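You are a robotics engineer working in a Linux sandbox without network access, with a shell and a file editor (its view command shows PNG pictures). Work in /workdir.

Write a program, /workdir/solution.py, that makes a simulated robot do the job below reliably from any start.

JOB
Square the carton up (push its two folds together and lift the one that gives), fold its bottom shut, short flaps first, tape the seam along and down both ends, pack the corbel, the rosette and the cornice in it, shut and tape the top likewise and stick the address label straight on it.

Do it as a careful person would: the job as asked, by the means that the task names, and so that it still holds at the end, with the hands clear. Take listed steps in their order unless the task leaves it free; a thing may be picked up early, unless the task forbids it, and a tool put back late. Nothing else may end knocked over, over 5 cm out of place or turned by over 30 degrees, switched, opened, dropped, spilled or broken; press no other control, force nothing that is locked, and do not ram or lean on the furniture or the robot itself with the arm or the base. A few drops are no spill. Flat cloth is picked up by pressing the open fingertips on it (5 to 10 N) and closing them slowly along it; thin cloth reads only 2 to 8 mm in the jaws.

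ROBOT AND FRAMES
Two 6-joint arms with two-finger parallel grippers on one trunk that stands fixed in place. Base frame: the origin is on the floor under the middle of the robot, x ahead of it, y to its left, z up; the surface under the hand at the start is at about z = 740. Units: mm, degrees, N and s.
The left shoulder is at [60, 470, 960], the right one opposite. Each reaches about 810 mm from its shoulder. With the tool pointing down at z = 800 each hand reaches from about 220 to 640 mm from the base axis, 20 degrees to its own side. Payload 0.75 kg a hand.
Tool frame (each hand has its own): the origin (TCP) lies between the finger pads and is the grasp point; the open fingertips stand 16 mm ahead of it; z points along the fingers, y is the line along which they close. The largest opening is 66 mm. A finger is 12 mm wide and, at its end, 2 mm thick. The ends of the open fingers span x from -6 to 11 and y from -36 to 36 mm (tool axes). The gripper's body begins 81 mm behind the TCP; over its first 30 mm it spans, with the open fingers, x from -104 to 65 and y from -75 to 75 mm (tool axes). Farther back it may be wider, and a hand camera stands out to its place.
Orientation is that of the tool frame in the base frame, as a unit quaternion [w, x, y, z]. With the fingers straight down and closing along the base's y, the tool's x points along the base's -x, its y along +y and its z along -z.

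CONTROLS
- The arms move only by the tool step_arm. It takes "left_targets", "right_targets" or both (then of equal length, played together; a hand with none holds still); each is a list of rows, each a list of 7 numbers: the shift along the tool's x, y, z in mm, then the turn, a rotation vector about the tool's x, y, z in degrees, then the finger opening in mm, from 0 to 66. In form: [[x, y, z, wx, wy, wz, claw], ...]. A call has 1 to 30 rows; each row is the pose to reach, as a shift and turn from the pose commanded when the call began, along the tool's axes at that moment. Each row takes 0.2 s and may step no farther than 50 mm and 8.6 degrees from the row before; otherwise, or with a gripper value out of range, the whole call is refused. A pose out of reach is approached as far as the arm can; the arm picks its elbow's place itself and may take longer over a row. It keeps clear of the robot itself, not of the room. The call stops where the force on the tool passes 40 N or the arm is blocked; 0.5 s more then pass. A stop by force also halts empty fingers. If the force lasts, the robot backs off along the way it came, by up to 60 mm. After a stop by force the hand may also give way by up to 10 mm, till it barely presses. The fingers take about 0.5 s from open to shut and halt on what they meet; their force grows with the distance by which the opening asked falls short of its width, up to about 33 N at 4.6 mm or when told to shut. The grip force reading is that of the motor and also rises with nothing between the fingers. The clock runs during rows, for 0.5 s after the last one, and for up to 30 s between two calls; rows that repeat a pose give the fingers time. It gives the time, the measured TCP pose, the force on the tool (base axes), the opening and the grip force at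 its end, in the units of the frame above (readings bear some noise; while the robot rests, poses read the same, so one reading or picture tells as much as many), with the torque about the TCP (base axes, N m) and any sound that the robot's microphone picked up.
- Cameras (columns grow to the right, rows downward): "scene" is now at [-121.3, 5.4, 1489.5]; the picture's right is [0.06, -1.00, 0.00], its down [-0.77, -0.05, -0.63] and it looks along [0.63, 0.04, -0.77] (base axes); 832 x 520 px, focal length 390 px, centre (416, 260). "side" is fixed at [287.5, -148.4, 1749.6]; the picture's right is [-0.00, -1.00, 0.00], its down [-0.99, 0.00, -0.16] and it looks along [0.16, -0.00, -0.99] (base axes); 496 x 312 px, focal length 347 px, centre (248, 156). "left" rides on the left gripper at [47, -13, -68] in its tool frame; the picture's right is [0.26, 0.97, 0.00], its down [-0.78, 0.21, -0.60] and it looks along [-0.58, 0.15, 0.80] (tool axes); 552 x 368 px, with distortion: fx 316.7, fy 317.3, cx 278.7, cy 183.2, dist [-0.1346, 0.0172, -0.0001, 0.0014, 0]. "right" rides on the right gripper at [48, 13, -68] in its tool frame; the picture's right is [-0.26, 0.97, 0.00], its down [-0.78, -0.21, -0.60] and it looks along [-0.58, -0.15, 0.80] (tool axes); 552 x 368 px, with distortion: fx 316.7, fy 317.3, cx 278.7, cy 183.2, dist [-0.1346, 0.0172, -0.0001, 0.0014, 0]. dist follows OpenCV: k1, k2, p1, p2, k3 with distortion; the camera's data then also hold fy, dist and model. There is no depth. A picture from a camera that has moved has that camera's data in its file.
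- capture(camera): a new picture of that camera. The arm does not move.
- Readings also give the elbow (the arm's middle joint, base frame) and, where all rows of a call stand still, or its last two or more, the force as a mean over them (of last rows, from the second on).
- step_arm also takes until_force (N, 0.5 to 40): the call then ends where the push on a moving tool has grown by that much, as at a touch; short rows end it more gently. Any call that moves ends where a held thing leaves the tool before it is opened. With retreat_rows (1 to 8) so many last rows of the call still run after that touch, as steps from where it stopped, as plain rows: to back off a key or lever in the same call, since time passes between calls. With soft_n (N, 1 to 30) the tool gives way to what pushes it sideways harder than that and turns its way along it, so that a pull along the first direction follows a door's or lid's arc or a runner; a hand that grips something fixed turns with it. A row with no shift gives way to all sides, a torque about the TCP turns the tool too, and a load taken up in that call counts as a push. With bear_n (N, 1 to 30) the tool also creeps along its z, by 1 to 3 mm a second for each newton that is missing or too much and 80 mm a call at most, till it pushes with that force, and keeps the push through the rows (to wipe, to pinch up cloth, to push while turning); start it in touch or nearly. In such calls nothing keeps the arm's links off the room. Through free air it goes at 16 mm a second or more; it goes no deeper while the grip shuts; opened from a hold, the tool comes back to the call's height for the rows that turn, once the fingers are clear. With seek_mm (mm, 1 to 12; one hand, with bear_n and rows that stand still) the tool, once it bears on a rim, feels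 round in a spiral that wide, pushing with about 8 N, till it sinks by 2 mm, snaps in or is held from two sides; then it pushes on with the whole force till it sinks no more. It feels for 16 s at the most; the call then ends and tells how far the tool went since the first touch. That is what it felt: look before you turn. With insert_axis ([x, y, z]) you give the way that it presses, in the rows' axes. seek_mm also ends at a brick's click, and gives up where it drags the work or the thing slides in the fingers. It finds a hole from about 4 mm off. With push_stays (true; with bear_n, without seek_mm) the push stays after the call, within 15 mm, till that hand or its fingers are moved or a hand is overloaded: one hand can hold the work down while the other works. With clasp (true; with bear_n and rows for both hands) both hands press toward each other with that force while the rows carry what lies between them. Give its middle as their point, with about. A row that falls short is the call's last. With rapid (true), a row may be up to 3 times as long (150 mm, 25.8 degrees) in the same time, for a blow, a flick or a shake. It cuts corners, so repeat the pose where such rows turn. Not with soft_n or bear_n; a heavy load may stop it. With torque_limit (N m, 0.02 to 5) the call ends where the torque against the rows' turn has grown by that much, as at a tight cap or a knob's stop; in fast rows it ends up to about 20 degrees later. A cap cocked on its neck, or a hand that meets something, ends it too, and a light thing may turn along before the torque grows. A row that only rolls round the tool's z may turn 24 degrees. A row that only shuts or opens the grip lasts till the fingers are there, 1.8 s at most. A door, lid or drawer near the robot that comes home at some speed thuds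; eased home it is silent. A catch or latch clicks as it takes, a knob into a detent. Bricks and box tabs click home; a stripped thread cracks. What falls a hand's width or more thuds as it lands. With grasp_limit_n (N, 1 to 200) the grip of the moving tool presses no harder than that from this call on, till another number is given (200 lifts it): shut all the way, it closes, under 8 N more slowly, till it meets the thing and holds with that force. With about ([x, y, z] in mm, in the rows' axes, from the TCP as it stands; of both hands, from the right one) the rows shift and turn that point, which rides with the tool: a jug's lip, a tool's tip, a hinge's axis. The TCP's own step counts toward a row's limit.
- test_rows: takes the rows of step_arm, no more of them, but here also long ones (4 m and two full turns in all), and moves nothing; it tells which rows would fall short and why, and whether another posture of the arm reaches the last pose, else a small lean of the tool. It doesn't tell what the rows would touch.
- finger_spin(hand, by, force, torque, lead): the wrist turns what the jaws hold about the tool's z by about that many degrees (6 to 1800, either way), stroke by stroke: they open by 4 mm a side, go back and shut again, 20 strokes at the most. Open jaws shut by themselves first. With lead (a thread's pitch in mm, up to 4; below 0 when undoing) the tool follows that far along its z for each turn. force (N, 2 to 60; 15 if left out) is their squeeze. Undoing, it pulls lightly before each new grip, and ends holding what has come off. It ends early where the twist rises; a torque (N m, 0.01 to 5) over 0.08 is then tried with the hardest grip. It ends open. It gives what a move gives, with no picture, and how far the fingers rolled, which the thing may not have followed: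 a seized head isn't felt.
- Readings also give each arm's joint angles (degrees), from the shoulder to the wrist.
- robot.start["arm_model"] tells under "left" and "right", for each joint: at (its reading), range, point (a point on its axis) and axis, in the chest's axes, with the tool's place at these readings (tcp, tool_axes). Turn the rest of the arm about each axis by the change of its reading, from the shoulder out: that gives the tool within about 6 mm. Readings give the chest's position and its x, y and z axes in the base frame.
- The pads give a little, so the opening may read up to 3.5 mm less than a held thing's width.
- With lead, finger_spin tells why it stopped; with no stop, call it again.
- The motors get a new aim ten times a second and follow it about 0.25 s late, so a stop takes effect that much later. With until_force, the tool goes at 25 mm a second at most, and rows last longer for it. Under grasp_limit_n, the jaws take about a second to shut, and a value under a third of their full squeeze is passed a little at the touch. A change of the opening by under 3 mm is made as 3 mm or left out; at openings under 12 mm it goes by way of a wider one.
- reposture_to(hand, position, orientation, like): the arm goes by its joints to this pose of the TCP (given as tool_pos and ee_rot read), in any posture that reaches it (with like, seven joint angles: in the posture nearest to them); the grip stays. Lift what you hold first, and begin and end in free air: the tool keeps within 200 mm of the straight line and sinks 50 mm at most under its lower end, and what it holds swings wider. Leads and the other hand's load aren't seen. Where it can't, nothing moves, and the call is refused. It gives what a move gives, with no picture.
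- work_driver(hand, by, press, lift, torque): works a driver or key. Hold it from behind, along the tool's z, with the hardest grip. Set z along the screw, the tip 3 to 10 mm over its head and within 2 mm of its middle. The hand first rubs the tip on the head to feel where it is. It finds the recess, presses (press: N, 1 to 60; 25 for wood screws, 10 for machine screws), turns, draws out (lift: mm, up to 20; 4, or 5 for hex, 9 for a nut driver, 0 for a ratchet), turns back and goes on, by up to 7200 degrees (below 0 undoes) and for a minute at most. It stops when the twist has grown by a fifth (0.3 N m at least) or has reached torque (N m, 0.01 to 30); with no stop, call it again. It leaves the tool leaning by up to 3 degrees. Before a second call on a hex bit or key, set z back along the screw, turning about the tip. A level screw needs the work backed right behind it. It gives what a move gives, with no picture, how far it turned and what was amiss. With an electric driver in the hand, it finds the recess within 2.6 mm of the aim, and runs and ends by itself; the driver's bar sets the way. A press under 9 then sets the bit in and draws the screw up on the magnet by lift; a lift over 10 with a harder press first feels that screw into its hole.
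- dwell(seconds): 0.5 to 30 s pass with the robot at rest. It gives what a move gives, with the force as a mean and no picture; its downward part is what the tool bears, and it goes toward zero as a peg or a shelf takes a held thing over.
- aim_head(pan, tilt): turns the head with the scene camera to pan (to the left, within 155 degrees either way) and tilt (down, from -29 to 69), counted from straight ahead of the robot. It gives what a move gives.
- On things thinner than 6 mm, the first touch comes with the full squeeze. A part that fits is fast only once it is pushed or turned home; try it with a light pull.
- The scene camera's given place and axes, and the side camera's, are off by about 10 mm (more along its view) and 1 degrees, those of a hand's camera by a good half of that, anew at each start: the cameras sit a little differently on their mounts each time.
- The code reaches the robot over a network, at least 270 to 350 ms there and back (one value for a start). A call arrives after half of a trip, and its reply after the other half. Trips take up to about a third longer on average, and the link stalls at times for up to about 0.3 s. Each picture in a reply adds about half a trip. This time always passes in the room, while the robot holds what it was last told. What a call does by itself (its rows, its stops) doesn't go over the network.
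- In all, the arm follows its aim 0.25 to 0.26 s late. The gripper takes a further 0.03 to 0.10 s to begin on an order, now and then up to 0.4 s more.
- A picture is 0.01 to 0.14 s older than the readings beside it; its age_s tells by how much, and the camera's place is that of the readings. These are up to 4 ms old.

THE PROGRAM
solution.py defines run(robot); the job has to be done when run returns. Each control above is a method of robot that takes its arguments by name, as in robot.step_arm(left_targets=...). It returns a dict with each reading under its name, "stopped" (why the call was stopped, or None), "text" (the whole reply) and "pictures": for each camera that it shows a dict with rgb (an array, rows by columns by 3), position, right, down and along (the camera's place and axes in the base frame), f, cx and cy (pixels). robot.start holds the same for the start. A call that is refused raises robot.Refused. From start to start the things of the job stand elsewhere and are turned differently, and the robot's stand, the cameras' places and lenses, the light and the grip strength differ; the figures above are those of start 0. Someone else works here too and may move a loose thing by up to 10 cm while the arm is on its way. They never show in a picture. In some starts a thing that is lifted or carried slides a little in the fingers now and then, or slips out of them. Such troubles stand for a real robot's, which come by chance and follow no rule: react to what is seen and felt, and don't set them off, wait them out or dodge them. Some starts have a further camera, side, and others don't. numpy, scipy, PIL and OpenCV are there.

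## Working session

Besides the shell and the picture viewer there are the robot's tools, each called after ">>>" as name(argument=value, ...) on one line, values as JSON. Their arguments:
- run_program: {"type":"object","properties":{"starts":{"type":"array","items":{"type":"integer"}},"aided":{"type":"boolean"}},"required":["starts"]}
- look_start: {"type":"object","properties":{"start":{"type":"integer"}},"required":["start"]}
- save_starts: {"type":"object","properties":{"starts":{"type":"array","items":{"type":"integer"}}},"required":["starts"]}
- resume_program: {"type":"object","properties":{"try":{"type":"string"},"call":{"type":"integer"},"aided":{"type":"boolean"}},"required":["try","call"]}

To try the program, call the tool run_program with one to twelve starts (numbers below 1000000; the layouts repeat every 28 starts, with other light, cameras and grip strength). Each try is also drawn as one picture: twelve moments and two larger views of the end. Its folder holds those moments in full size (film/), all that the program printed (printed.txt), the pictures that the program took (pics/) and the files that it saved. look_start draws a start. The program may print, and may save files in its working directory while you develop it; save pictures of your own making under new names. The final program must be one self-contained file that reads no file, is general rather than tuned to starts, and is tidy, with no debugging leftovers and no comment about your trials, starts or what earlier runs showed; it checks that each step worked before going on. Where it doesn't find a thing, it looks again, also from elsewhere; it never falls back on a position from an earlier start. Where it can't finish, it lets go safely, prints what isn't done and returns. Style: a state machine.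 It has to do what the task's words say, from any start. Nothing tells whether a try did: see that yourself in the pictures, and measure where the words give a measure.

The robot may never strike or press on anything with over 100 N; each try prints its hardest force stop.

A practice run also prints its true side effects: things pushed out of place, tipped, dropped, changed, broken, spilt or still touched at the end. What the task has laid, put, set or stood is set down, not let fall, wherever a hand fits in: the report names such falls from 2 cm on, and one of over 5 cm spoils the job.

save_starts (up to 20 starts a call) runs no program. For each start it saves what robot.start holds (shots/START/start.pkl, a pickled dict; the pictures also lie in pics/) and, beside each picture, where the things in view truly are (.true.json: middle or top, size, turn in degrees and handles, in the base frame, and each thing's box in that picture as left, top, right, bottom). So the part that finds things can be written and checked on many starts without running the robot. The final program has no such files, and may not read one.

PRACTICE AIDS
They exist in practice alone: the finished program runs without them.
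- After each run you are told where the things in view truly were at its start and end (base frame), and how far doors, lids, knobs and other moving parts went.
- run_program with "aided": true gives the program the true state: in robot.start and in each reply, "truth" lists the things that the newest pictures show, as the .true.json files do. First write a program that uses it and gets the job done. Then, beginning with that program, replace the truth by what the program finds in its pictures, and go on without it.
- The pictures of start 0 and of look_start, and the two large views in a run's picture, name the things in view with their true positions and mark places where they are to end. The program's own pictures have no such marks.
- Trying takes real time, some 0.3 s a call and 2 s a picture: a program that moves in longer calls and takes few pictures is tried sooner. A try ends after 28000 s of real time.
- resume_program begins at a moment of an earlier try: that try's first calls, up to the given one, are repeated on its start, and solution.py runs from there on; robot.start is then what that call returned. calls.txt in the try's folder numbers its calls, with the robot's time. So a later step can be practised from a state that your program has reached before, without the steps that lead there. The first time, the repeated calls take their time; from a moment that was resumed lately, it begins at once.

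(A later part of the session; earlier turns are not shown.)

```bash
cd /workdir; cat src/job3.py; cat src/dev.py
```

```text
    # Packing

    def to_bench(self):
        self.rest("left")
        if self.astray(self.bench()):
            self.hold_at(self.bench())
            self.let_go("right", self.rim().tip(5, -76.5, 110), 50)
            self.see_carton()
        return "pack"

    def pack(self):
        """Takes the next piece and sets it down in the carton, the hand leaning so that it fits between the flaps."""
        rig, right = self.rig, self.right
        if len(self.packed) == len(ITEMS):
            return "fold_top"
        name = list(ITEMS)[len(self.packed)]
        shift, lean, s, z, tilt = PACKING[name]
        grasp = self.choose_grasp(name, self.eyes.places[name], ["right"], (shift,), (lean,), lambda grasp: not grasp.tilt)
        if grasp is None:
            self.fetch(name, self.parking_grasp(name, self.eyes.places[name]))
            self.rest("left")
        if grasp is None or not self.take(name, grasp):
            return "pack"

        def stowing(height, short=0):
            return self.rim().tip(s - short, 46, z + height, 90, 26, 0, -tilt)
        self.ways.transit("right", stowing(190, 10), within=4)
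        self.see_carton()
        rig.go(right=stowing(110, 10), speed=100, within=3)
        rig.go(right=stowing(14, 10), speed=80, within=4)
        if right.opening < WIDTH[name] - 8:
            raise Trouble(f"the {name} slipped out")
        rig.move(right=stowing(10), speed=40)
        rig.touch("right", stowing(4), -1.5 * EZ, 9)
        self.unload(right)
        self.packed.append(name)
        self.let_go("right", [stowing(40, 4), stowing(180, 10)], WIDTH[name] + 11)
        return "pack"

    # Shutting the top

    def hold_far_end(self):
        """Folds the far short flap in with the inner right finger, which then holds it while it pinches the wall."""
        rig, left, right = self.rig, self.left, self.right

        def folding(angle, radius, off):
            inward, z = swing(angle, radius, off)
            return self.rim().tip(111 - inward, -76.5, z)
        self.let_go("right", [self.rim().tip(5, -76.5, 95), folding(0, 95, 25)], 50)
        rig.go(right=folding(0, 52, 22), speed=80, within=3)
        for angles in ((0, 15, 30), (45, 60), (75, 90, 103)):
            c, s = cs(min(angles[-1], 90))
            left.push, right.push = self.rim().vector(4 * c, 0, 0), 4 * self.rim().vector(-c, 0, -s)
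            rig.move(left.want, [folding(angle, 52 - angle / 12, 4) for angle in angles], speed=60)
        rig.fingers("right", 0)

    def fold_top(self):
        self.hold_at(self.bench())
        retreat = self.crease(0, 1)
        self.hold_far_end()
        self.let_go("left", retreat)
        self.see_carton((95, 98, 0, 0), (5, 3))
        return self.fold_long_flaps(-35)

    # Labelling

    def label_pinch(self, place, slope, back=0.0, up=0.0):
        """The tool's pose with the label's near end between the fingertips, which slope down along it."""
        askew, roll = self.label_grasp
        return place @ placed(0, 0, 0, 90) @ tip((-43 - back, 0, up), turn(EY, slope) @ aim(askew, 90, roll))

    def label_place(self):
        return self.rim().T @ placed(0, -32, 3, -90)

    def take_label(self):
        """Pinches the end of the label that stands out of the feeder and peels it off."""
        rig, right, eyes = self.rig, self.right, self.eyes
        if self.carried:
            return "stick_label"
        solids = self.ways.obstacles(None, "label")

        def worth(choice):
            slope, *self.label_grasp = choice
            poses = [self.label_pinch(eyes.places["label"], slope, back, 0.3 * back) for back in (0, 25, 50)]
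            easy = sum(at_ease(right, T) for T in poses + [self.label_pinch(self.label_place(), 26)])
            return 30 * easy + min(self.ways.room("right", poses, 40, solids).min(), 22) - 0.3 * slope - 0.2 * abs(choice[1])
        slope, *self.label_grasp = max(itertools.product((20, 28, 36), (0, -8, -16, 12), (-90, 90)), key=worth)
        if not self.sight("right", "label", lambda place: self.label_pinch(place, slope, 50, 55)):
            return "take_label"
        rig.go(right=self.label_pinch(eyes.places["label"], slope, 32, 20), speed=80)
        eyes.look("right", "label")
        place = eyes.places["label"]
        rig.go(right=self.label_pinch(place, slope, 20, 9), speed=60, grips={"right": 36})
        rig.go(right=self.label_pinch(place, slope, 0, 3), speed=50)
        rig.fingers("right", 0)
        self.carried = "label"
        rig.move(right=[self.label_pinch(place, slope, back, up) for back, up in ((8, 18), (50, 80), (65, 115))], speed=50)
        right.cargo = vec(0, 0, 16) + 100 * (right.want[:3, 2] - 0.2 * EZ) @ right.want[:3, :3] + [38 * EX, -38 * EX]
        return "stick_label"

    def stick_label(self):
        """Lays the label down from its far end, holds it there to free the fingers, and dabs it on all over."""
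        rig, left, right = self.rig, self.left, self.right

        def laying(angle, up=0.0):
            c, s = cs(angle)
            return self.label_pinch(self.label_place(), 26, 100 * c - 100, 100 * s + up)
        if not self.carried:
            return "dab_label"
        self.see_carton()
        self.ways.transit("right", laying(38, 25), within=2)
        self.unload(right)
        rig.move(right=[laying(angle) for angle in (38, 30, 22, 14, 7, 4)], speed=40)
        rig.fingers("right", 14)
        for s, z in ((10, 0), (20, 0), (30, 60)):
            rig.move(right=shifted(right.want, self.rim().vector(-s, 0, z)), speed=50)
        self.rest()
        return "dab_label"

    def dab_label(self):
        """Presses the label on, row by row."""
        rig, right, eyes = self.rig, self.right, self.eyes
        eyes.expect("label", self.label_place(), lying(8, 5, 1.5))
        if "label" not in eyes.look("scene", "carton", "label"):
            raise Trouble("the label does not lie on the carton")
        label = Frame(eyes.places["label"] @ placed(0, 0, 0, 90))
        self.ways.transit("right", label.tip(45, 0, 30, 0, 10), grip=44, within=3)
        for s in (45, 22, 0, -22, -45):
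            rig.go(right=label.tip(s, 0, 14, 0, 10), within=3)
            rig.press("right", label.tip(s, 0, 1, 0, 10), 8)
            right.push = np.zeros(3)
            rig.move(right=label.tip(s, 0, 16, 0, 10), speed=80)
        self.rest()
        return "done"

    # Recovering

    def withdraw(self, arm):
        """Takes a hand back or up, whichever leaves it more room."""
        solids, ends = self.ways.obstacles(arm.hand), []
        for T in (lifted(arm, arm.want @ pose(-70 * EZ), 20), lifted(arm, arm.want @ pose(-25 * EZ), 70), lifted(arm, arm.want, 50)):
            path = dense([arm.want, T], 12)
            if arm.follow(path, arm.q_want)[0] > 0:
                ends.append((np.minimum(self.ways.room(arm.hand, path, arm.opening, solids), 25).mean(), T))
        if ends:
            self.rig.move(**{arm.hand: max(ends, key=lambda end: end[0])[1]}, speed=70, may_stop=True)

    def back_off(self):
        """Lets go of the carton, puts a piece or the tape gun away and takes both hands clear."""
        rig = self.rig
        holder = self.carried and rig.arms[self.grasp.hand if self.carried in ITEMS else "right"]
        if holder and holder.opening < {"gun": 23, "label": 0, **WIDTH}[self.carried] - 8:
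            self.unload(holder)
            holder = None
        for arm in rig.arms.values():
            arm.push, arm.point = np.zeros(3), np.zeros(3)
            arm.rest_here(arm.told)
            if arm is not holder:
                arm.load = 0.0
                rig.fingers(arm.hand, max(arm.grip, 50), grasp_limit_n=200)
        for arm in rig.arms.values():
            if gap(arm.at, REST[arm.hand])[0] > 40:
                self.withdraw(arm)
        self.rest(*[hand for hand, arm in rig.arms.items() if arm is not holder])
        if self.carried == "gun":
            self.put_gun_back()
        elif self.carried in ITEMS:
            self.park(self.carried, self.grasp)
        if not self.carried:
            self.rest()

    def flaps(self, upper):
        """The angles of the standing carton's upper flaps in the last picture, given a guess."""
        eyes, upper = self.eyes, list(upper)
        for k in (2, 3, 0, 1):
            upper[k] = max((0, 22, 45, 68, 90), key=lambda angle: Fit(
                eyes.view, self.box(upper[:k] + [angle] + upper[k + 1:]), eyes.places["carton"], lying(2, 1), (), 200).score)
        return upper

    def size_up(self):
        """Looks what has become of the carton, and names the state that goes on from there."""
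        eyes, opening = self.eyes, self.failed in ("lay_out", "square_up", "wedge", "stand_up")
        last = eyes.places.get("carton", self.bench())
        eyes.glance("scene")
        if opening and eyes.search("carton", TABLE):
            return "lay_out"
        cases = [(False, UPRIGHT), (False, (40, 0, 0, 0))] if opening else [(self.upright, upper) for upper in FOLDS]
        cases += [(True, UPRIGHT)] * (self.failed == "turn_over")
        heading = heading_of(self.stand() if opening else self.bench() if last[2, 2] < 0.9 else last)
        options = [(placed(*last[:2, 3], MIDDLE[up], heading), carton(upper, SHUT if up else UPRIGHT)) for up, upper in cases]
        options += [(placed(*last[:2, 3], TABLE + 76, 0) @ LYING, carton((40, 0, 0, 0), UPRIGHT, 7))] * opening
        k = eyes.recognise("carton", options)
        if k is None:
            raise Trouble("cannot make out the carton")
        if k == len(cases):
            return "stand_up"
        self.upright = cases[k][0]
        upper = self.flaps(cases[k][1])
        eyes.shapes["carton"] = self.box(upper)
        if upper[3] > 30:
            return self.failed if self.failed in ("turn_over", "take_label", "stick_label", "dab_label") else "refold"
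        if upper[2] > 30:
            return "fold_long"
        if self.upright:
            return "fold_top" if len(self.packed) == len(ITEMS) else "to_bench"
        return "fold_long" if min(upper[:2]) > 60 else "crease_first"

    def recover(self):
        """Backs off, finds what has been lost and sees where to take the work up again."""
        self.back_off()
        if self.failed == "survey":
            return "survey"
        lost = [name for name in ("gun", *ITEMS) if name not in self.eyes.places and name not in self.packed]
        if lost:
            self.find(*lost)
        return "clear_table" if self.failed == "clear_table" else self.size_up()

    def give_up(self):
        print(f"Not done: the work stopped at the step '{self.failed.replace('_', ' ')}'; that and the later steps are left.")
        self.back_off()
        return "done"


import pickle, os, time, sys, glob, traceback
from PIL import Image, ImageDraw
np.set_printoptions(precision=1, suppress=True, linewidth=200)
_LOG = open('log.txt', 'w')
def say(*a):
    print(*a, file=_LOG, flush=True)
def ints(v): return '(' + ' '.join(str(int(round(x))) for x in v) + ')'

class Spy:
    """Counts calls and keeps the newest truth."""
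    def __init__(self, robot, n=0):
        self.r, self.n, self.start, self.Refused = robot, n, robot.start, robot.Refused
        self.truth = {}
        self.note(robot.start)
    def note(self, rep):
        for t in rep.get('truth') or []:
            self.truth[t['name']] = dict(t, n=self.n)
    def __getattr__(self, name):
        def f(**kw):
            self.n += 1
            rep = getattr(self.r, name)(**kw)
            self.note(rep)
            if rep.get('stopped'): say('   STOP', self.n, [l[:95] for l in rep['text'].split('\n') if 'stopped' in l], where())
            for l in rep['text'].split('\n'):
                if 'sound' in l or 'heard' in l and 'rip' not in l or 'short' in l: say('   ', self.n, l[:200], where())
            return rep
        return f
def where():
    return ' '.join(f'{f.name}:{f.lineno}' for f in traceback.extract_stack() if JOB0 < f.lineno < JOB1 and f.filename == HERE and f.name != 'step')
HERE = where.__code__.co_filename
_src = open(HERE).read().split('\n')
JOB0 = [i for i, l in enumerate(_src) if l.startswith('REST = ')][0]; JOB1 = [i for i, l in enumerate(_src) if l.startswith('import pickle, os')][0]

def carton_state(spy):
    t = spy.truth
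    c = t.get('carton', {})
    s = f"c{ints(c.get('centre',[]))} y{c.get('yaw')} t{c.get('tilt')}{'' if c.get('n')==spy.n else '?'} "
    k = 'carton left wall'
    if k in t: s += f"L={t[k]['now']:.0f}{'' if t[k]['n']==spy.n else '?'} "
    for e in ('bottom', 'top'):
        s += e[0] + '['
        for w in ('left', 'right', 'front', 'back'):
            k = f'carton {w} {e} flap'
            s += (f"{t[k]['now']:.0f}{'' if t[k]['n']==spy.n else '?'} " if k in t else '- ')
        s = s[:-1] + '] '
    if 'address label' in t and LABELLOG: a=t['address label']; s=f"label{ints(a['centre'])} y{a['yaw']} t{a['tilt']} {a['foot_top_z']}{'' if a['n']==spy.n else '?'} "+s[:24]
    return s
LABELLOG=[]
def show(rig, tag, cams=('scene',)):
    for c in cams: rig.look(c)
    say(f'#{rig.robot.n} {tag}:', carton_state(rig.robot), '|', *[f"{h[0]} e{ints(a.at[:3,3]-a.want[:3,3])} F{ints(a.force)}" for h, a in rig.arms.items()])

def true_place(spy, name, T, shape):
    t = spy.truth; key = {'gun': 'red tape gun', 'label': 'address label', 'address': 'address label'}.get(name, name)
    if key not in t: return None
    a = t[key]; old = '' if a['n'] == spy.n else '?'
    if name == 'carton':
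        if shape is FLAT: return vec(*(vec(*a['centre'][:2]) + 75 * vec(*cs(a['yaw']))), 740), wrap(a['yaw'] + 90 - heading_of(T)), old
        b = t.get('carton back wall')
        if b is None: return None
        return (vec(*a['centre']) + b['centre']) / 2, wrap(a['yaw'] - heading_of(T), 180), old + ('' if b['n'] == spy.n else '?')
    if name == 'gun': G = gun_true(spy, T); return G[:3, 3], gap(G, T)[1], old
    return vec(*a['centre'][:2], a['foot_top_z'][0] + (key == 'address label')), wrap(a['yaw'] - heading_of(T), 90 if name == 'rosette' else 360), old

_fit, _spot, _glance = Eyes.fit, Eyes.spot, Eyes.glance
OV = {}
def fit_logged(self, name, *a):
    f = _fit(self, name, *a)
    if not a or f.quality > OV['fit'].quality + 0.05: OV['fit'] = f
    return f
def spot_logged(self, name, *a, **k):
    before = self.places[name]; ok = _spot(self, name, *a, **k); f = OV['fit']; T = self.places[name]; spy = self.rig.robot
    tr = true_place(spy, name, T, self.shapes[name])
    if len(f.outline.local) > 5:
        say(f"  {spy.n} {self.source[0]} {name} {'ok' if ok else 'NO'} q{f.quality:.2f} n{f.count:.0f} at{ints(T[:3,3])} h{heading_of(T):.0f} tw{ints(f.twist)}" + (f" err{ints(T[:3,3]-tr[0])} {-tr[1]:.0f}{tr[2]}" if tr else '') + (' ' + carton_state(spy) if name == 'carton' and self.shapes[name] is not FLAT else ''))
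        d = ImageDraw.Draw(OV['im']); o = f.outline
        o.place(T if ok else f.T); off, s, sh = f.view.edges(o, f.shape, 2)
        for p, k, e in zip(o.pixels + .5, s, off): d.rectangle([p[0]-.5, p[1]-.5, p[0]+.4, p[1]+.4], fill=((0, 255, 0) if ok else (255, 255, 0)) if k > .4 and abs(e) < 1.5 else (255, 0, 0))
        OV['im'].save(OV['name'], quality=90)
    return ok
def glance_logged(self, source):
    _glance(self, source)
    OV['im'] = Image.fromarray((255 * (self.view.camera.rgb / 255.) ** 0.7).astype(np.uint8)); OV['name'] = f'ov_{self.rig.robot.n:04d}_{source}.jpg'
    OV['im'].save(OV['name'], quality=90)
    pickle.dump((plain(self, {}), self.view.camera.__dict__, self.view.free > 0, self.rig.robot.truth), open(f'eye_{self.rig.robot.n:04d}.pkl', 'wb'))
Eyes.fit, Eyes.spot, Eyes.glance = fit_logged, spot_logged, glance_logged

def plain(o, memo):
    for k, v in globals().items():
        if v is o and isinstance(o, (Shape, Solid)): return ('__global', k)
    if isinstance(o, dict): return {k: plain(v, memo) for k, v in o.items()}
    if isinstance(o, list): return [plain(v, memo) for v in o]
    if type(o).__name__ in ('Spy', 'View', 'Fake'): return None
    if type(o).__name__ in globals() and hasattr(o, '__dict__'):
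        if id(o) in memo: return ('__ref', id(o))
        memo[id(o)] = 1
        return ('__obj', type(o).__name__, id(o), {k: plain(v, memo) for k, v in o.__dict__.items() if k != 'reply'})
    return o
def unplain(o, memo):
    if isinstance(o, dict): return {k: unplain(v, memo) for k, v in o.items()}
    if isinstance(o, list): return [unplain(v, memo) for v in o]
    if isinstance(o, tuple) and o and isinstance(o[0], str):
        if o[0] == '__global': return globals()[o[1]]
        if o[0] == '__ref': return memo[o[1]]
        if o[0] == '__obj':
            x = memo[o[2]] = object.__new__(globals()[o[1]]); x.__dict__.update(unplain(o[3], memo)); return x
    return o
def mark(job, name=None):
    n = job.rig.robot.n
    pickle.dump((plain(job, {}), job.rig.robot.truth), open(f'mark_{n:04d}.pkl', 'wb'))
    say(f'== {n} t{job.rig.clock:.0f} {name or job.state}'); print('==', n, job.state, file=_TR, flush=True)
def resume(robot, spec=None):
    """Finds the mark that matches the moment at which the program is started."""
    st = robot.start; found = []
    for f in sorted(glob.glob(f'/workdir/runs/{spec or "*"}*/mark_0*.pkl'))[::-1]:
        p, truth = pickle.load(open(f, 'rb')); r = p[3]['rig'][3]
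        if abs(r['clock'] - st['clock']) < 4 and all(np.abs(r[h][3]['reading'][:3, 3] - st[h + '_tool_pos']).max() < 1.0 for h in SIDE):
            found.append((abs(r['clock'] - st['clock']), -len(found), f, p, truth))
    _, _, f, p, truth = min(found, key=lambda x: (round(x[0], 1), -x[1]))
    job = unplain(p, {}); job.rig.robot = Spy(robot, int(f[-8:-4])); job.rig.robot.truth = {**truth, **job.rig.robot.truth}
    new = Job(Spy(robot))
    for a, b in ((job, new), (job.left, new.left), (job.right, new.right), (job.eyes, new.eyes), (job.ways, new.ways), (job.rig, new.rig)):
        for k, v in b.__dict__.items(): a.__dict__.setdefault(k, v)
    job.failures, job.visits = Counter(), Counter()
    job.rig.read(st); say('resumed', f); return job
def drive(robot, until=None, spec=None, most=80, state=None):
    job = resume(robot, spec) if robot.start['clock'] > 1 else Job(Spy(robot))
    JOBS[:] = [job]; job.state = state or job.state
    for _ in range(most):
        if job.state in (None, until) or not hasattr(job, job.state) or sum(job.failures.values()) > PATIENCE[0]: break
        job.step(); job.rig.wait(0.5); mark(job)
    say('END', job.state, dict(job.failures), job.doubts)
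    say('bias', *[f'{h} {job.eyes.errors[h].round(1)}' for h in ('scene', 'left joints', 'right joints')], 'cpu', round(time.process_time()))
    return job
_take = Job.take
def take_logged(self, name, g):
    say('  take', name, g.hand, 'end', g.end, 'shift', g.shift, 'askew', g.askew, 'lean', g.lean, 'tilt', g.tilt); r = _take(self, name, g)
    say('  opening', self.rig.arms[g.hand].opening); return r
Job.take = take_logged
_touch = Rig.touch
def touch_logged(self, hand, T, push, *a, **k):
    r = _touch(self, hand, T, push, *a, **k); arm = self.arms[hand]
    say('  touch', self.robot.n, hand, r, 'at-T', ints(arm.at[:3, 3] - T[:3, 3]), 'tip', ints(tip_of(arm.at)), 'bias', ints(arm.bias), 'F', ints(arm.force)); return r
Rig.touch = touch_logged
def gun_true(spy, guess):
    from scipy.optimize import least_squares
    t = spy.truth['red tape gun']; c = vec(*t['centre']); d = vec(*t['handles'][0]) - c
    def res(w):
        Rm = guess[:3, :3] @ from_rotvec(w); a = Rm[:, 0]
        return np.r_[Rm @ vec(-93.7, -17.7, 0) - d, 2 * (math.degrees(math.acos(np.clip(Rm[2, 2], -1, 1))) - t['tilt']),
                     2 * math.hypot(a[0], a[1]) * wrap(math.degrees(math.atan2(a[1], a[0])) - t['yaw']) * (abs(a[2]) < 0.9), 0.01 * w]
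    return pose(c, guess[:3, :3] @ from_rotvec(least_squares(res, np.zeros(3)).x)) @ pose(vec(140.5, -49.5, 0))
TRACE = {}
JOBS = []
_TR = open('trace.txt', 'w')
_move, _fingers, _settle = Rig.move, Rig.fingers, Rig.settle
def traced(rig, hands, extra=''):
    names = [f.name for f in traceback.extract_stack()]
    if not JOBS: return
    cams = [c for k, c in TRACE.items() if k in names and not {'transit', 'touch', 'rest', 'settle'} & set(names)]
    job = JOBS[0]; F = inv(job.rim().T) if 'carton' in job.eyes.places and job.state not in ('recover', 'survey', 'clear_table', 'lay_out', 'square_up', 'wedge', 'take_label') else np.eye(4)
    sounds = ' '.join(l[6:].strip() for l in rig.reply.get('text', '').split('\n') if l.startswith('heard:'))
    for c in cams[0] if cams else (): rig.look(c)
    out = []
    for h in hands:
        a = rig.arms[h]; p = a.point if a.point.any() else 16 * EZ
        out.append(f"{h[0]} w{ints(apply(F, apply(a.want, p)))} e{ints(F[:3,:3] @ (apply(a.at, p) - apply(a.want, p)))} P{ints(F[:3,:3] @ a.push)} F{ints(F[:3,:3] @ a.force)} o{a.opening:.0f}")
    state = carton_state(rig.robot) if cams and cams[0] else ''
    if state and job.right.point.any() and 'red tape gun' in rig.robot.truth:
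        R = job.right; G = gun_true(rig.robot, R.at @ inv(job.gun_hold)); k = F @ G; g = inv(G) @ R.at
        state = f"true{ints(k[:3,3])} psi{math.degrees(math.atan2(k[0,0],-k[2,0])):.0f} hold{ints(g[:3,3])}{ints(rotvec(g[:3,:3]@aim(180).T))} " + state[:22]
    print(rig.robot.n, ' '.join(where().split()[-2:]), extra, *out, sounds, state, file=_TR, flush=True)
def move_logged(self, left=None, right=None, *a, **k):
    r = _move(self, left, right, *a, **k); traced(self, [h for h, p in (('left', left), ('right', right)) if p is not None], 'STOP' if r else ''); return r
def fingers_logged(self, hand, *a, **k):
    r = _fingers(self, hand, *a, **k); traced(self, [hand], f'op{r}'); return r
def settle_logged(self, *hands, **k):
    n = self.robot.n; _settle(self, *hands, **k)
    if self.robot.n > n: traced(self, hands, 'settled')
Rig.move, Rig.fingers, Rig.settle = move_logged, fingers_logged, settle_logged

PATIENCE = [3]
def report_logged(job, e):
    for c in ('left', 'right', 'scene'): job.rig.look(c)
    say('  end', job.rig.robot.n, carton_state(job.rig.robot))
    say('TROUBLE', job.rig.robot.n, job.state, repr(e), ' '.join(f'{f.name}:{f.lineno}' for f in traceback.extract_tb(e.__traceback__)[1:]))
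Job.report = report_logged
_flaps = Job.flaps
def flaps_logged(job, upper):
    r = _flaps(job, upper); say('  flaps', job.upright, upper, r, carton_state(job.rig.robot)); return r
Job.flaps = flaps_logged
```

```bash
cd /workdir; cat src/rig.py src/eyes.py src/ways.py
```

```text
SAG = vec(0.0, 1.8, 1.2, 2.5, 1.8, 0.0)
FRICTION = vec(0.12, 0.55, 0.55, 0.25, 0.3, 0.2)
FLEX = vec(0.0, 0.0, 0.6, 5.2, 2.4, 0.0)
STIFFNESS = np.radians(vec(75.0, 130.0, 160.0, 30.0, 60.0, 20.0))


class Trouble(Exception):
    """A step did not work."""


class Arm:
    """One arm: where it is meant to be, what it was told, where it reads, and how its joints give."""

    def __init__(self, hand):
        self.hand = hand
        self.play, self.run, self.nudge = np.zeros(6), np.zeros(6), np.zeros(6)
        self.give = np.c_[SAG, FRICTION, np.zeros((6, 2))]
        self.doubt = np.array([np.diag([(0.3 * s) ** 2, (0.5 * f) ** 2, (0.4 * s) ** 2, 0.04])
                               for s, f in zip(SAG, FRICTION)])
        self.grip, self.load, self.push, self.point = 66.0, 0.0, np.zeros(3), np.zeros(3)
        self.offsets, self.bias, self.cargo = np.zeros(6), np.zeros(6), np.zeros((0, 3))
        self.reading = self.at = self.told = self.want = self.q = self.q_want = None
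        self.force = self.moment = self.opening = self.squeeze = None

    def read(self, reply):
        h = self.hand
        self.reading = pose(reply[h + "_tool_pos"], from_quat(reply[h + "_ee_rot"]))
        self.q = np.delete(np.array(reply[h + "_joint angles"], float), 2)
        q = inverse(h, self.reading, self.q)
        if q is not None and np.abs(q - self.q).max() < 1.0:
            self.q = q
        self.at = self.pose_at(self.q) @ inv(forward(h, self.q)[0]) @ self.reading
        self.force, self.moment = np.array(reply[h + "_ft_force"]), np.array(reply[h + "_moment"])
        self.opening, self.squeeze = reply[h + "_opening"], reply[h + "_grasp_force"]

    def correct(self, offsets, bias):
        """Takes a new estimate of how far the joints are off their readings, and the tool beyond that."""
        before = self.pose_at(self.q), self.pose_at(self.q_want)
        self.offsets, self.bias = offsets, bias
        self.at = self.pose_at(self.q) @ inv(before[0]) @ self.at
        self.want = self.pose_at(self.q_want) @ inv(before[1]) @ self.want

    def slack(self, q):
        """By how much the joints' true angles differ from their readings."""
        return self.offsets - FLEX * jacobian(self.hand, q)[2]

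    def pose_at(self, q):
        """The true pose of the tool when the joints read q."""
        return nudged(forward(self.hand, q + self.slack(q))[0], self.bias)

    def joints(self, T, near=None):
        """What the joints read when the tool truly is at T; None out of reach."""
        T = nudged(T, -self.bias)
        q = posture(self.hand, T) if near is None else inverse(self.hand, T, near)
        return None if q is None else q - self.slack(q - self.offsets)

    def follow(self, path, q):
        """The least margin from the joints' limits and from a straight wrist along a path, and the angles on it."""
        least, angles = 180.0, [q]
        for T in path:
            q = None if q is None else self.joints(T, q)
            if q is None or np.abs(q - angles[-1]).max() > 60 or q[4] * angles[-1][4] < 0:
                return -90.0, angles
            least = min(least, margin(q), abs(q[4]) - 10.0)
            angles.append(q)
        return least, angles

    def rest_here(self, told=None):
        self.told, self.want, self.q_want = self.reading if told is None else told, self.at, self.q.copy()
        self.play[:] = self.run[:] = 0
        self.keep_order()
        self.doubt[:, 3, 3] += (FRICTION + 0.1) ** 2

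    def terms(self, q):
        lever = -jacobian(self.hand, q)[2]
        return np.c_[lever, -self.play, lever * self.load, np.ones(6)]

    def lead(self, q):
        """By how much each joint's command has to differ from its angle."""
        return self.push @ jacobian(self.hand, q, self.point)[:3] / STIFFNESS - (self.terms(q) * self.give).sum(1)

    def keep_order(self, change=0.0):
        q = inverse(self.hand, self.told, self.q_want)
        if q is not None:
            self.nudge = np.clip(q + change - self.q_want - self.lead(self.q_want), -3, 3)

    def check(self, path):
        q = self.q_want
        for T in path:
            q = self.joints(T, q)
            if margin(q) < 0:
                raise Trouble(f"the {self.hand} hand cannot reach {np.round(tip_of(T))}")

    def order(self, T):
        """The command that makes the soft joints come to rest at T."""
        q = self.joints(T, self.q_want)
        dq = q - self.q_want
        self.play = np.clip(self.play + dq / 0.2, -1, 1)
        self.run = np.where(dq * self.run >= 0, self.run + dq, dq)
        self.nudge *= math.exp(-np.abs(dq[:3]).max() / 1.5 - np.abs(dq[3:]).max() / 4.0)
        self.want, self.q_want = T, q
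        return forward(self.hand, q + self.lead(q) + self.nudge)[0]

    def learn(self):
        """After a move through free air: a Kalman step on each joint's sag and friction."""
        q = inverse(self.hand, self.told, self.q)
        if q is None:
            return
        for j, x in enumerate(self.terms(self.q_want)):
            if abs(self.run[j]) > 1.0:
                P = self.doubt[j]
                P[3, 3] += 0.01
                gain = P @ x / (x @ P @ x + (0.03 if j < 3 else 0.1))
                self.give[j] += gain * np.clip(self.q[j] - q[j] - x @ self.give[j], -1.5, 1.5)
                P -= np.outer(gain, x @ P)
        self.give[:, 1] = np.clip(self.give[:, 1], 0.3 * FRICTION, 2.5 * FRICTION)
        self.run[:] = 0
        self.keep_order()

    def trim(self):
        """Changes the command by the distance between the wanted and the read pose."""
        error = self.q_want - self.q
        error[np.abs(error) < 0.08] = 0
        play = np.where((error * self.play > 0.5 * np.abs(error)) | (error == 0), self.play, 0.7 * np.sign(error))
        change = 0.9 * error + self.give[:, 1] * (play - self.play)
        self.play = play
        self.keep_order(change)


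class Rig:
    """Moves both arms along paths of base-frame poses."""

    def __init__(self, robot):
        self.robot = robot
        self.left, self.right = Arm("left"), Arm("right")
        self.arms = {"left": self.left, "right": self.right}
        self.clock, self.reply, self.sounds = 0.0, None, []
        self.read(robot.start)
        for arm in self.arms.values():
            arm.rest_here()

    def read(self, reply):
        for arm in self.arms.values():
            arm.read(reply)
        self.clock, self.reply = reply["clock"], reply
        self.sounds += [word for line in reply.get("text", "").splitlines() if line.startswith("heard:")
                        for word in line[6:].replace(",", " ").split()]

    def other(self, hand):
        return self.right if hand == "left" else self.left

    def look(self, camera):
        return Camera(self.robot.capture(camera=camera)["pictures"][camera])

    def wait(self, seconds):
        self.read(self.robot.dwell(seconds=seconds))

    def move(self, left=None, right=None, speed=150.0, grips=None, hold=0, may_stop=False, **options):
        """Runs through the poses given for each hand (lists of equal length). If it may stop, it tells why it did."""
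        paths = {h: [p] if isinstance(p, np.ndarray) else list(p)
                 for h, p in (("left", left), ("right", right)) if p is not None}
        for h, g in (grips or {}).items():
            self.arms[h].grip = g
        step, twist = min(speed * 0.2, 36.0), min(max(speed * 0.045, 2.0), 6.0)
        rows = {h: [] for h in paths}
        for k in range(max(len(p) for p in paths.values())):
            legs = {h: (p[min(k, len(p)) - 1] if k else self.arms[h].want, p[min(k, len(p) - 1)])
                    for h, p in paths.items()}
            n = max(1, math.ceil(max(max(d / step, a / twist) for d, a in (gap(*leg) for leg in legs.values()))))
            for h, leg in legs.items():
                rows[h] += [blend(*leg, (i + 1) / n) for i in range(n)]
        for h in rows:
            self.arms[h].check(rows[h])
            rows[h] += rows[h][-1:] * hold
        count, hitches = len(next(iter(rows.values()))), 0
        while count:
            wants, done = {h: arm.want for h, arm in self.arms.items()}, math.ceil(count / math.ceil(count / 28))
            stop = self.send({h: r[:done] for h, r in rows.items()}, options)
            if stop and self.harmless(stop) and hitches < 2 and not may_stop:
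                done = int(np.argmin([sum(sum(gap(r[k], self.arms[h].at)) for h, r in rows.items()) for k in range(done)]))
                rows, hitches = {h: rows.get(h, [wants[h]] * count) for h in SIDE}, hitches + 1
            elif stop and may_stop:
                return stop
            elif stop:
                raise Trouble(f"a move was stopped ({stop.split(';')[0]})")
            rows, count = {h: r[done:] for h, r in rows.items()}, count - done
        return None

    def harmless(self, stop):
        """Whether a stop only tells of a row that fell short, or of a pinch that eased in a hand that carries nothing."""
        return stop == "out of reach" or "left the tool" in stop and not any(
            arm.load for h, arm in self.arms.items() if h + " hand" in stop)

    def send(self, rows, options):
        orders = {h: [self.arms[h].order(T) for T in r] for h, r in rows.items()}
        jumps = [gap(self.arms[h].told, o[0]) for h, o in orders.items()]
        extra = math.ceil(max(max(d / 48.0, a / 8.3) for d, a in jumps)) - 1
        targets = {}
        for h, o in orders.items():
            arm = self.arms[h]
            o[:0] = [blend(arm.told, o[0], (i + 1) / (extra + 1)) for i in range(extra)]
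            steps = [inv(arm.told) @ T for T in o]
            targets[h + "_targets"] = [[*D[:3, 3].tolist(), *rotvec(D[:3, :3]).tolist(), float(arm.grip)] for D in steps]
        self.read(self.robot.step_arm(**targets, **options))
        stop = self.reply["stopped"]
        for h, o in orders.items():
            arm = self.arms[h]
            if h + " hand out of reach" in self.reply["text"]:
                stop = stop or "out of reach"
                arm.rest_here(forward(h, arm.q + arm.lead(arm.q))[0])
            elif not self.reply["stopped"]:
                arm.told = o[-1]
            elif stop and "row's line" in self.reply["text"]:
                line = [blend(A, B, s) for A, B in zip([arm.told] + o, o) for s in np.linspace(0, 1, 6)]
                arm.rest_here(min(line, key=lambda T: np.dot(gap(T, arm.reading), (1.0, 0.5))))
            else:
                arm.rest_here()
        if stop and "now the measured one" in self.reply["text"]:
            for arm in self.arms.values():
                arm.rest_here()
        return stop

    def settle(self, *hands, within=1.5, rounds=3):
        """Trims the commands till the hands read where they are meant to be."""
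        for _ in range(rounds):
            off = [h for h in hands if np.dot(gap(self.arms[h].at, self.arms[h].want), (1.0, 1.0)) > within + 0.5]
            if not off:
                return
            for h in off:
                self.arms[h].trim()
            self.send({h: [self.arms[h].want] * 2 for h in off}, {})

    def go(self, left=None, right=None, within=1.5, **options):
        """A move through free air that ends where it is meant to."""
        self.move(left, right, **options)
        hands = [h for h, p in (("left", left), ("right", right)) if p is not None]
        for h in hands:
            self.arms[h].learn()
        self.settle(*hands, within=within)

    def touch(self, hand, T, push, reach=12.0):
        """Goes to T and on along the push till the tool stops following; then it bears there with that push."""
        arm, way = self.arms[hand], unit(push)
        arm.push = np.asarray(push, float)
        for beyond in np.arange(0.0, reach + 0.1, 3.0):
            if self.move(**{hand: shifted(T, beyond * way)}, speed=40, hold=1, may_stop=True):
                return True
            lag = (arm.want[:3, 3] - arm.at[:3, 3]) @ way
            if lag > 1.5:
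                play = arm.play.copy()
                arm.order(shifted(arm.want, -lag * way))
                arm.play = play
                self.move(**{hand: arm.want}, may_stop=True)
                return True
        return False

    def press(self, hand, T, force):
        """Feels for the surface under the fingertips at about T, and bears down on it."""
        arm = self.arms[hand]
        self.touch(hand, T, -6 * EZ)
        for push in (force, 0.75 * force, 0.5 * force):
            arm.push = -push * EZ
            if not self.move(**{hand: arm.want}, hold=1, may_stop=True):
                return

    def drag(self, paths, force):
        """Bears down at the first pose of each hand's path and slides along the rest, following the surface."""
        for hand, path in paths.items():
            self.press(hand, path[0], force)
        for k in range(0, len(path) - 1, 4):
            legs = {h: [raised(T, self.arms[h].at[2, 3] - p[k][2, 3]) for T in p[k + 1:k + 5]] for h, p in paths.items()}
            for h, leg in legs.items():
                self.arms[h].push = force * (0.3 * unit((leg[-1] - paths[h][k])[:3, 3] * (1, 1, 0) + 1e-6) - EZ)
            if self.move(**legs, speed=50, may_stop=True):
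                break
        for hand in paths:
            self.arms[hand].push = np.zeros(3)

    def fingers(self, hand, opening, **options):
        self.arms[hand].grip = opening
        self.read(self.robot.step_arm(**{hand + "_targets": [[0.0] * 6 + [float(opening)]] * 2}, **options))
        stop, wants = self.reply["stopped"], (self.left.want, self.right.want)
        if stop and "now the measured one" in self.reply["text"]:
            for arm in self.arms.values():
                arm.rest_here()
            if self.harmless(stop):
                self.move(*wants, hold=1)
        return self.arms[hand].opening


# How each thing's colour differs from the table's: mean and spread of brightness, red over green, green over blue.
TINTS = {"carton": [((0.35, 0.22, 0.38), (0.5, 0.12, 0.17))], "corbel": [((0.85, -0.05, 0.0), (0.3, 0.13, 0.16))],
         "rosette": [((0.6, 0.24, 0.04), (0.35, 0.09, 0.13))], "cornice": [((0.3, 0.2, 0.72), (0.55, 0.13, 0.2))],
         "gun": [((-0.35, 1.0, 0.23), (0.6, 0.25, 0.2)), ((-0.05, 0.46, 0.95), (0.6, 0.15, 0.25))],
         "label": [((0.85, 0.03, 0.08), (0.35, 0.15, 0.16))]}
# Each thing's shape, the headings at which its plan is tried, and the turns that the plan does not tell apart.
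SOUGHT = {"carton": (FLAT, range(-45, 50, 5), (0,)), "gun": (GUN, range(0, 360, 10), (0,)),
          "cornice": (CORNICE, range(0, 180, 12), (0, 180)), "rosette": (ROSETTE, range(0, 90, 15), (0,)),
          "corbel": (CORBEL, range(0, 180, 12), (0, 180)), "label": (LABEL, range(-135, -40, 10), (0,))}


def lever(d):
    """Turns a twist about one point into the same motion about a point that lies d from it."""
    A = np.eye(6)
    A[:3, 3:] = np.radians(np.cross(np.eye(3), d)).T
    return A


def along(R):
< truncated lines 312-360 >
...TANT)
                                 for image, k in ((like, plan), (np.maximum(like, 0), ring))]
            scores.append(inside - 0.8 * around_it)
        best, turned = np.max(scores, axis=0), np.argmax(scores, axis=0)
        for _ in range(count):
            i, j = np.unravel_index(np.argmax(best), best.shape)
            if best[i, j] > 0.03:
                yield self.xs[i], self.ys[j], headings[turned[i, j]], float(best[i, j])
            best[max(i - 10, 0):i + 11, max(j - 10, 0):j + 11] = -1


class Eyes:
    """One Kalman filter for where the things are and for how far the cameras and hands are off."""

    ERRORS = ("scene", "left", "right", "left joints", "right joints", "glance")
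    SLOTS = ERRORS + ("carton", "corbel", "rosette", "cornice", "gun", "label")
    # The ways in which an arm's joints are commonly off together, in degrees.
    OFFSETS = np.array([[-0.65, -0.26, 0.24, 2.2, -0.48, 0], [0.13, -0.13, 0.26, -0.21, -0.95, 0], [0, 0.14, -0.34, 0, -0.11, 0],
                        [0, 0, 0, 0, 0, 1.8]])

    def __init__(self, rig):
        self.rig, self.places, self.shapes, self.mounts, self.view = rig, {}, {}, {}, None
        self.slot = {name: slice(6 * i, 6 * i + 6) for i, name in enumerate(self.SLOTS)}
        self.errors = {name: np.zeros(6) for name in self.ERRORS}
        self.P = np.eye(6 * len(self.SLOTS))
        self.reset("scene", np.diag(vec(9, 9, 14, 1.0, 1.0, 1.0) ** 2))
        for hand in SIDE:
            self.reset(hand, np.diag(vec(2.4, 2.2, 1.2, 0.6, 0.6, 0.6) ** 2))
            self.reset(hand + " joints", 1.3 * self.OFFSETS.T @ self.OFFSETS + 0.01 * np.eye(6))

    def reset(self, name, covariance):
        k = self.slot[name]
        self.P[k], self.P[:, k] = 0, 0
        self.P[k, k] = covariance

    def expect(self, name, T, covariance, shape=None):
        self.places[name], self.shapes[name] = T, shape or self.shapes[name]
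        self.reset(name, covariance)

    def loosen(self, name, covariance):
        self.P[self.slot[name], self.slot[name]] += covariance

    def forget(self, name):
        self.places.pop(name, None)

    def relax(self, hand):
        """Drops the part of a hand's correction that holds only near its last look."""
        self.rig.arms[hand].correct(self.errors[hand + " joints"], self.errors[hand])

    def calibrate(self, hand, camera):
        """Finds where a hand's camera sits from how it sees the open fingers."""
        arm = self.rig.arms[hand]
        camera.T = inv(arm.reading) @ camera.T
        eye = pose(camera.T[:3, 3])
        fingers = Shape([s.moved(inv(eye)) for s in finger_solids(arm.opening)], DARK, 0.0)
        fit = Fit(View(camera), fingers, eye, np.diag(vec(5, 4, 6, 0.4, 0.4, 0.4) ** 2))
        self.mounts[hand] = shifted(eye @ inv(fit.T) @ camera.T, vec(1.7, -0.8 * SIDE[hand], -4.4))
        return fit.quality > 0.7

    def glance(self, source):
        """Takes a picture and masks the robot in it."""
        camera, arms = self.rig.look(source), self.rig.arms
        hiding = [s for hand, arm in arms.items() if hand != source for s in arm_solids(arm)]
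        self.source, self.errors["glance"] = source, np.zeros(6)
        self.reset("glance", np.diag((vec(1.4, 1.4, 1.3, 0.35, 0.35, 0.35) * (1.0 if source in arms else 0.4)) ** 2))
        if source in arms:
            self.relax(source)
            camera.T = arms[source].at @ self.mounts[source]
            hiding += [s.moved(arms[source].at) for s in finger_solids(arms[source].opening, 1.5, 85.0)]
        self.mounted = camera.T
        self.place_camera(camera)
        self.view = View(camera, hiding)

    def place_camera(self, camera):
        error = self.errors[self.source] + self.errors["glance"]
        if self.source in SIDE:
            arm = self.rig.arms[self.source]
            arm.correct(self.errors[self.source + " joints"], error)
            camera.T = arm.at @ self.mounts[self.source]
        else:
            camera.T = self.mounted @ nudged(np.eye(4), error)

    def sensitivity(self, name):
        """How the twist by which a thing appears off depends on each error."""
        H, p = np.zeros((6, len(self.P))), self.places[name][:3, 3]
        if self.source in SIDE:
            arm = self.rig.arms[self.source]
            A, per_degree = lever(p - arm.at[:3, 3]), np.repeat((math.radians(1000), 1.0), 3)[:, None]
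            H[:, self.slot[self.source + " joints"]] = -A @ (per_degree * jacobian(arm.hand, arm.q))
        else:
            A = lever(p - self.view.camera.T[:3, 3]) @ along(self.view.camera.T[:3, :3])
        H[:, self.slot[name]], H[:, self.slot[self.source]], H[:, self.slot["glance"]] = np.eye(6), -A, -A
        return H

    def blockers(self, but=None):
        others = {name: T for name, T in self.places.items() if name != but}
        fixed = [ROBOT_DECK] + [FEEDER.moved(T) for name, T in others.items() if name == "label"]
        return fixed + [s for name, T in others.items() for s in self.shapes[name].at(T)]

    def fit(self, name, draws=3000):
        H = self.sensitivity(name)
        spread = H @ self.P @ H.T + np.diag(vec(1, 1, 1, 0.3, 0.3, 0.5) ** 2)
        return Fit(self.view, self.shapes[name], self.places[name], spread, self.blockers(name), draws)

    def take(self, name, fit):
        H, noise = self.sensitivity(name), np.diag(vec(0.8, 0.8, 0.8, 0.4, 0.4, 0.5) ** 2)
        gain = self.P @ H.T @ np.linalg.inv(np.eye(6) + fit.known @ (H @ self.P @ H.T + noise))
        change = gain @ (fit.known + np.linalg.inv(fit.spread)) @ fit.twist
        self.P -= gain @ fit.known @ H @ self.P
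        self.P = (self.P + self.P.T) / 2
        for key in self.errors:
            self.errors[key] = self.errors[key] + change[self.slot[key]]
        for key in self.places:
            self.places[key] = nudged(self.places[key], change[self.slot[key]])
        self.place_camera(self.view.camera)

    def spot(self, name, quality=0.48, widely=True):
        """Whether the last picture shows a thing about where it is expected; its place is then refined."""
        fit, sure = self.fit(name), self.P.copy()
        if widely and fit.quality < 0.7 and fit.count > 5:
            self.loosen(name, lying(9, 4, 1.5))
            wide = self.fit(name, 5000)
            if wide.quality > max(fit.quality + 0.05, quality) and wide.count > fit.count:
                fit = wide
            else:
                self.P = sure
        found = fit.quality > quality and fit.count > 14
        if found:
            self.take(name, fit)
        return found

    def look(self, source, *names):
        self.glance(source)
        return [name for name in names if name in self.places and self.spot(name)]

    def align(self, hand, name):
        """Corrects a hand's place by a thing whose own place is known, if its camera shows enough of it."""
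        self.glance(hand)
        return self.spot(name, 0.5, False)

    def search(self, name, foot):
        """Looks for a thing all over the last picture, with its origin at the height foot."""
        shape, headings, turns = SOUGHT[name]
        self.forget(name)
        top = foot + 0.75 * max(s.corners[:, 2].max() for s in shape.solids)
        blockers, fits = self.blockers(), []
        plans = {heading: [s.corners for s in shape.at(placed(0, 0, 0, heading))] for heading in headings}
        for x, y, heading, score in Chart(self.view, top, blockers).places(name, plans):
            for extra in turns:
                fit = Fit(self.view, shape, placed(x, y, foot, heading + extra), lying(7, 7, 8), blockers, 1000)
                fits.append((fit.score + score, fit))
            if max(f.quality for _, f in fits) > 0.7:
                break
        if fits:
            fit = max(fits, key=lambda f: f[0])[1]
            eye, p = self.view.camera.T[:3, 3], fit.T[:3, 3]
            p = eye + (p - eye) * (foot - eye[2]) / (p[2] - eye[2])
            self.expect(name, placed(*p, heading_of(fit.T)), lying(8, 5), shape)
            if self.spot(name, 0.7 if name == "label" else 0.62):
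                return True
        self.forget(name)
        return False

    def recognise(self, name, options):
        """Looks all over the last picture for a thing in each of these poses and shapes; returns the one that fits best."""
        eye, blockers, fits = self.view.camera.T[:3, 3], self.blockers(name), []
        for k, (T, shape) in enumerate(options):
            middle, guesses = T[:3, 3], [T]
            turned = {angle: nudged(T, vec(0, 0, 0, 0, 0, angle)) for angle in range(-80, 91, 10)}
            plans = {angle: [eye - middle + (s.corners - eye) * (middle - eye)[2] / (s.corners - eye)[:, 2:] for s in shape.at(P)]
                     for angle, P in turned.items()}
            for x, y, angle, _ in Chart(self.view, middle[2], blockers).places(name, plans, 2):
                guesses.append(pose(vec(x, y, middle[2]), turned[angle][:3, :3]))
            for guess in guesses:
                fit = Fit(self.view, shape, guess, lying(13, 6), blockers)
                fits.append((Fit(self.view, shape, fit.T, lying(5, 3, 3), blockers, 1000), k))
        fit, k = max(fits, key=lambda f: f[0].score)
        if fit.quality < 0.5 or fit.count < 50:
            return None
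        T = options[k][0]
        angle = rotvec(fit.T[:3, :3] @ T[:3, :3].T)[2]
        self.expect(name, nudged(T, vec(*(fit.T - T)[:2, 3], 0, 0, 0, angle)), lying(6, 3), options[k][1])
        self.spot(name)
        return k


def by_joints(arm, start, end):
    """The path on which the joints turn evenly from one posture to another."""
    n = math.ceil(np.abs((end - start) * vec(2, 2, 1.5, 1, 1, 1)).max() / 5.01 + 1e-6)
    return [arm.pose_at(start + (end - start) * s) for s in np.linspace(0, 1, n + 1)[1:]]


def around(hand, A, B):
    """The two level paths round the shoulder on which the tool turns about the vertical, and little else."""
    S, M = shoulder(hand), B[:3, :3] @ A[:3, :3].T
    yaw = math.degrees(math.atan2(M[1, 0] - M[0, 1], M[0, 0] + M[1, 1]))
    rest = rotvec(turn(EZ, -yaw) @ M)
    ends = [vec(np.hypot(*(T[:2, 3] - S[:2])), bearing(hand, T[:3, 3]), T[2, 3]) for T in (A, B)]
    for yaw in (yaw, yaw - math.copysign(360, yaw)):
        path, steps = [], max(gap(A, B)[0] / 28, abs(yaw) / 5.8, np.linalg.norm(rest) / 5.8, 1)
        for u in np.linspace(0, 1, math.ceil(steps) + 1)[1:]:
            r, a, z = ends[0] * (1 - u) + ends[1] * u
            path.append(pose(vec(*(S[:2] + r * vec(*cs(a))), z), turn(EZ, yaw * u) @ from_rotvec(rest * u) @ A[:3, :3]))
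        yield path


def stretch(arm, T):
    """How far the wrist is from the shoulder."""
    T = nudged(T, -arm.bias)
    return np.linalg.norm(T[:3, 3] - HAND * T[:3, 2] - shoulder(arm.hand))


def at_ease(arm, T, spare=6.0):
    """Whether the arm reaches T with its wrist bent down and with so many degrees to spare."""
    if stretch(arm, T) > 602 - 2 * spare:
        return False
    q = arm.joints(T)
    return margin(q) > spare and q[4] > 10 + 1.3 * spare


def easiest(arm, point):
    """The fingertips at a point, leaning away from the shoulder no more than the arm's length asks."""
    for lean in range(12, 50):
        T = tip(point, aim(bearing(arm.hand, point), lean))
        if stretch(arm, T) < 575 + 0.3 * lean:
            return T
    raise Trouble(f"the {arm.hand} hand cannot reach {np.round(point)}")


def lifted(arm, T, height):
    """A pose raised, and drawn toward the shoulder where the arm would else be too short."""
    T = raised(T, height)
    wrist = T[:3, 3] - HAND * T[:3, 2] - shoulder(arm.hand)
    over = math.hypot(*wrist[:2]) - math.sqrt(max(580 ** 2 - wrist[2] ** 2, 1))
    return shifted(T, -max(over, 0) * unit(wrist * (1, 1, 0))) if height > 0 else T


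class Ways:
    """Takes a hand through free air, round the room, the things that the eyes know of and the other arm."""

    def __init__(self, rig, eyes):
        self.rig, self.eyes, self.edge, self.back = rig, eyes, 190.0, 655.0

    def obstacles(self, hand, but=None):
        room = [block((self.edge, 1100), (-800, 1100), (500, TABLE)), block((-200, -90), (-70, 70), (800, 1600)),
                block((self.back, 1100), (-320, 1100), (TABLE, TABLE + 340)), block((-200, 1100), (-900, -700), (0, 2000)),
                block((self.edge + 90, 1100), (270, 1100), (TABLE, TABLE + 70))]
        return room + self.eyes.blockers(but) + (arm_solids(self.rig.other(hand), 0.0) if hand else [])

    def room(self, hand, poses, opening, solids, fingers=True):
        """The distance of the hand and what it holds from the solids at each pose."""
        points = np.vstack([BODY, fingers_at(opening), self.rig.arms[hand].cargo]) if fingers else BODY
        return clearance(np.array([apply(T, points) for T in poses]), solids)

    def routes(self, arm, T, end):
        """Paths from where the arm is to the posture end at T, the low ones first."""
        hand, heights = arm.hand, [tip_of(P)[2] for P in (arm.want, T)]
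        level = max(heights) - np.array(heights)
        uneven = sorted(itertools.product((0, 60, 130), repeat=2), key=sum)
        for lifts in [level, level + 45, uneven[0], level + 90, level + 150, level + 220] + uneven[1:]:
            A, B = (lifted(arm, P, lift) for P, lift in zip((arm.want, T), lifts))
            up, down = dense([arm.want, A], 28), dense([T, B], 28)
            (m0, rise), (m1, fall) = arm.follow(up, arm.q_want), arm.follow(down, end)
            if min(m0, m1) > 0:
                for path in around(hand, A, B):
                    least, angles = arm.follow(path, rise[-1])
                    if least > 2 and np.abs(angles[-1] - fall[-1]).max() < 1:
                        yield up + path + down[-2::-1] + [T]
                yield up + by_joints(arm, rise[-1], fall[-1]) + down[-2::-1] + [T]

    def transit(self, hand, T, grip=None, speed=170.0, within=1.5):
        """Goes to T on the lowest way that is free."""
        arm = self.rig.arms[hand]
        self.eyes.relax(hand)
        opening, solids, end = max(arm.opening, grip or 0), self.obstacles(hand), arm.joints(T)
        if margin(end) < 0:
            raise Trouble(f"the {hand} hand cannot reach {np.round(tip_of(T))}")
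        best, way = -np.inf, None
        for path in self.routes(arm, T, end):
            path = [arm.want] + path
            room = self.room(hand, path, opening, solids)
            run = np.cumsum([0] + [np.dot(gap(A, B), (1, 2)) for A, B in zip(path, path[1:])])
            spare = (room - np.minimum(32, np.minimum(room[0] + 0.15 * run, room[-1] + 0.15 * (run[-1] - run)))).min()
            if spare > best + 3:
                best, way = spare, path[1:]
            if best > -8:
                break
        if best < -26:
            raise Trouble(f"there is no free way for the {hand} hand")
        grip = arm.grip if grip is None else grip
        self.rig.go(**{hand: way}, speed=speed, within=within, grips={hand: max(grip, arm.grip)})
        arm.grip = grip
```

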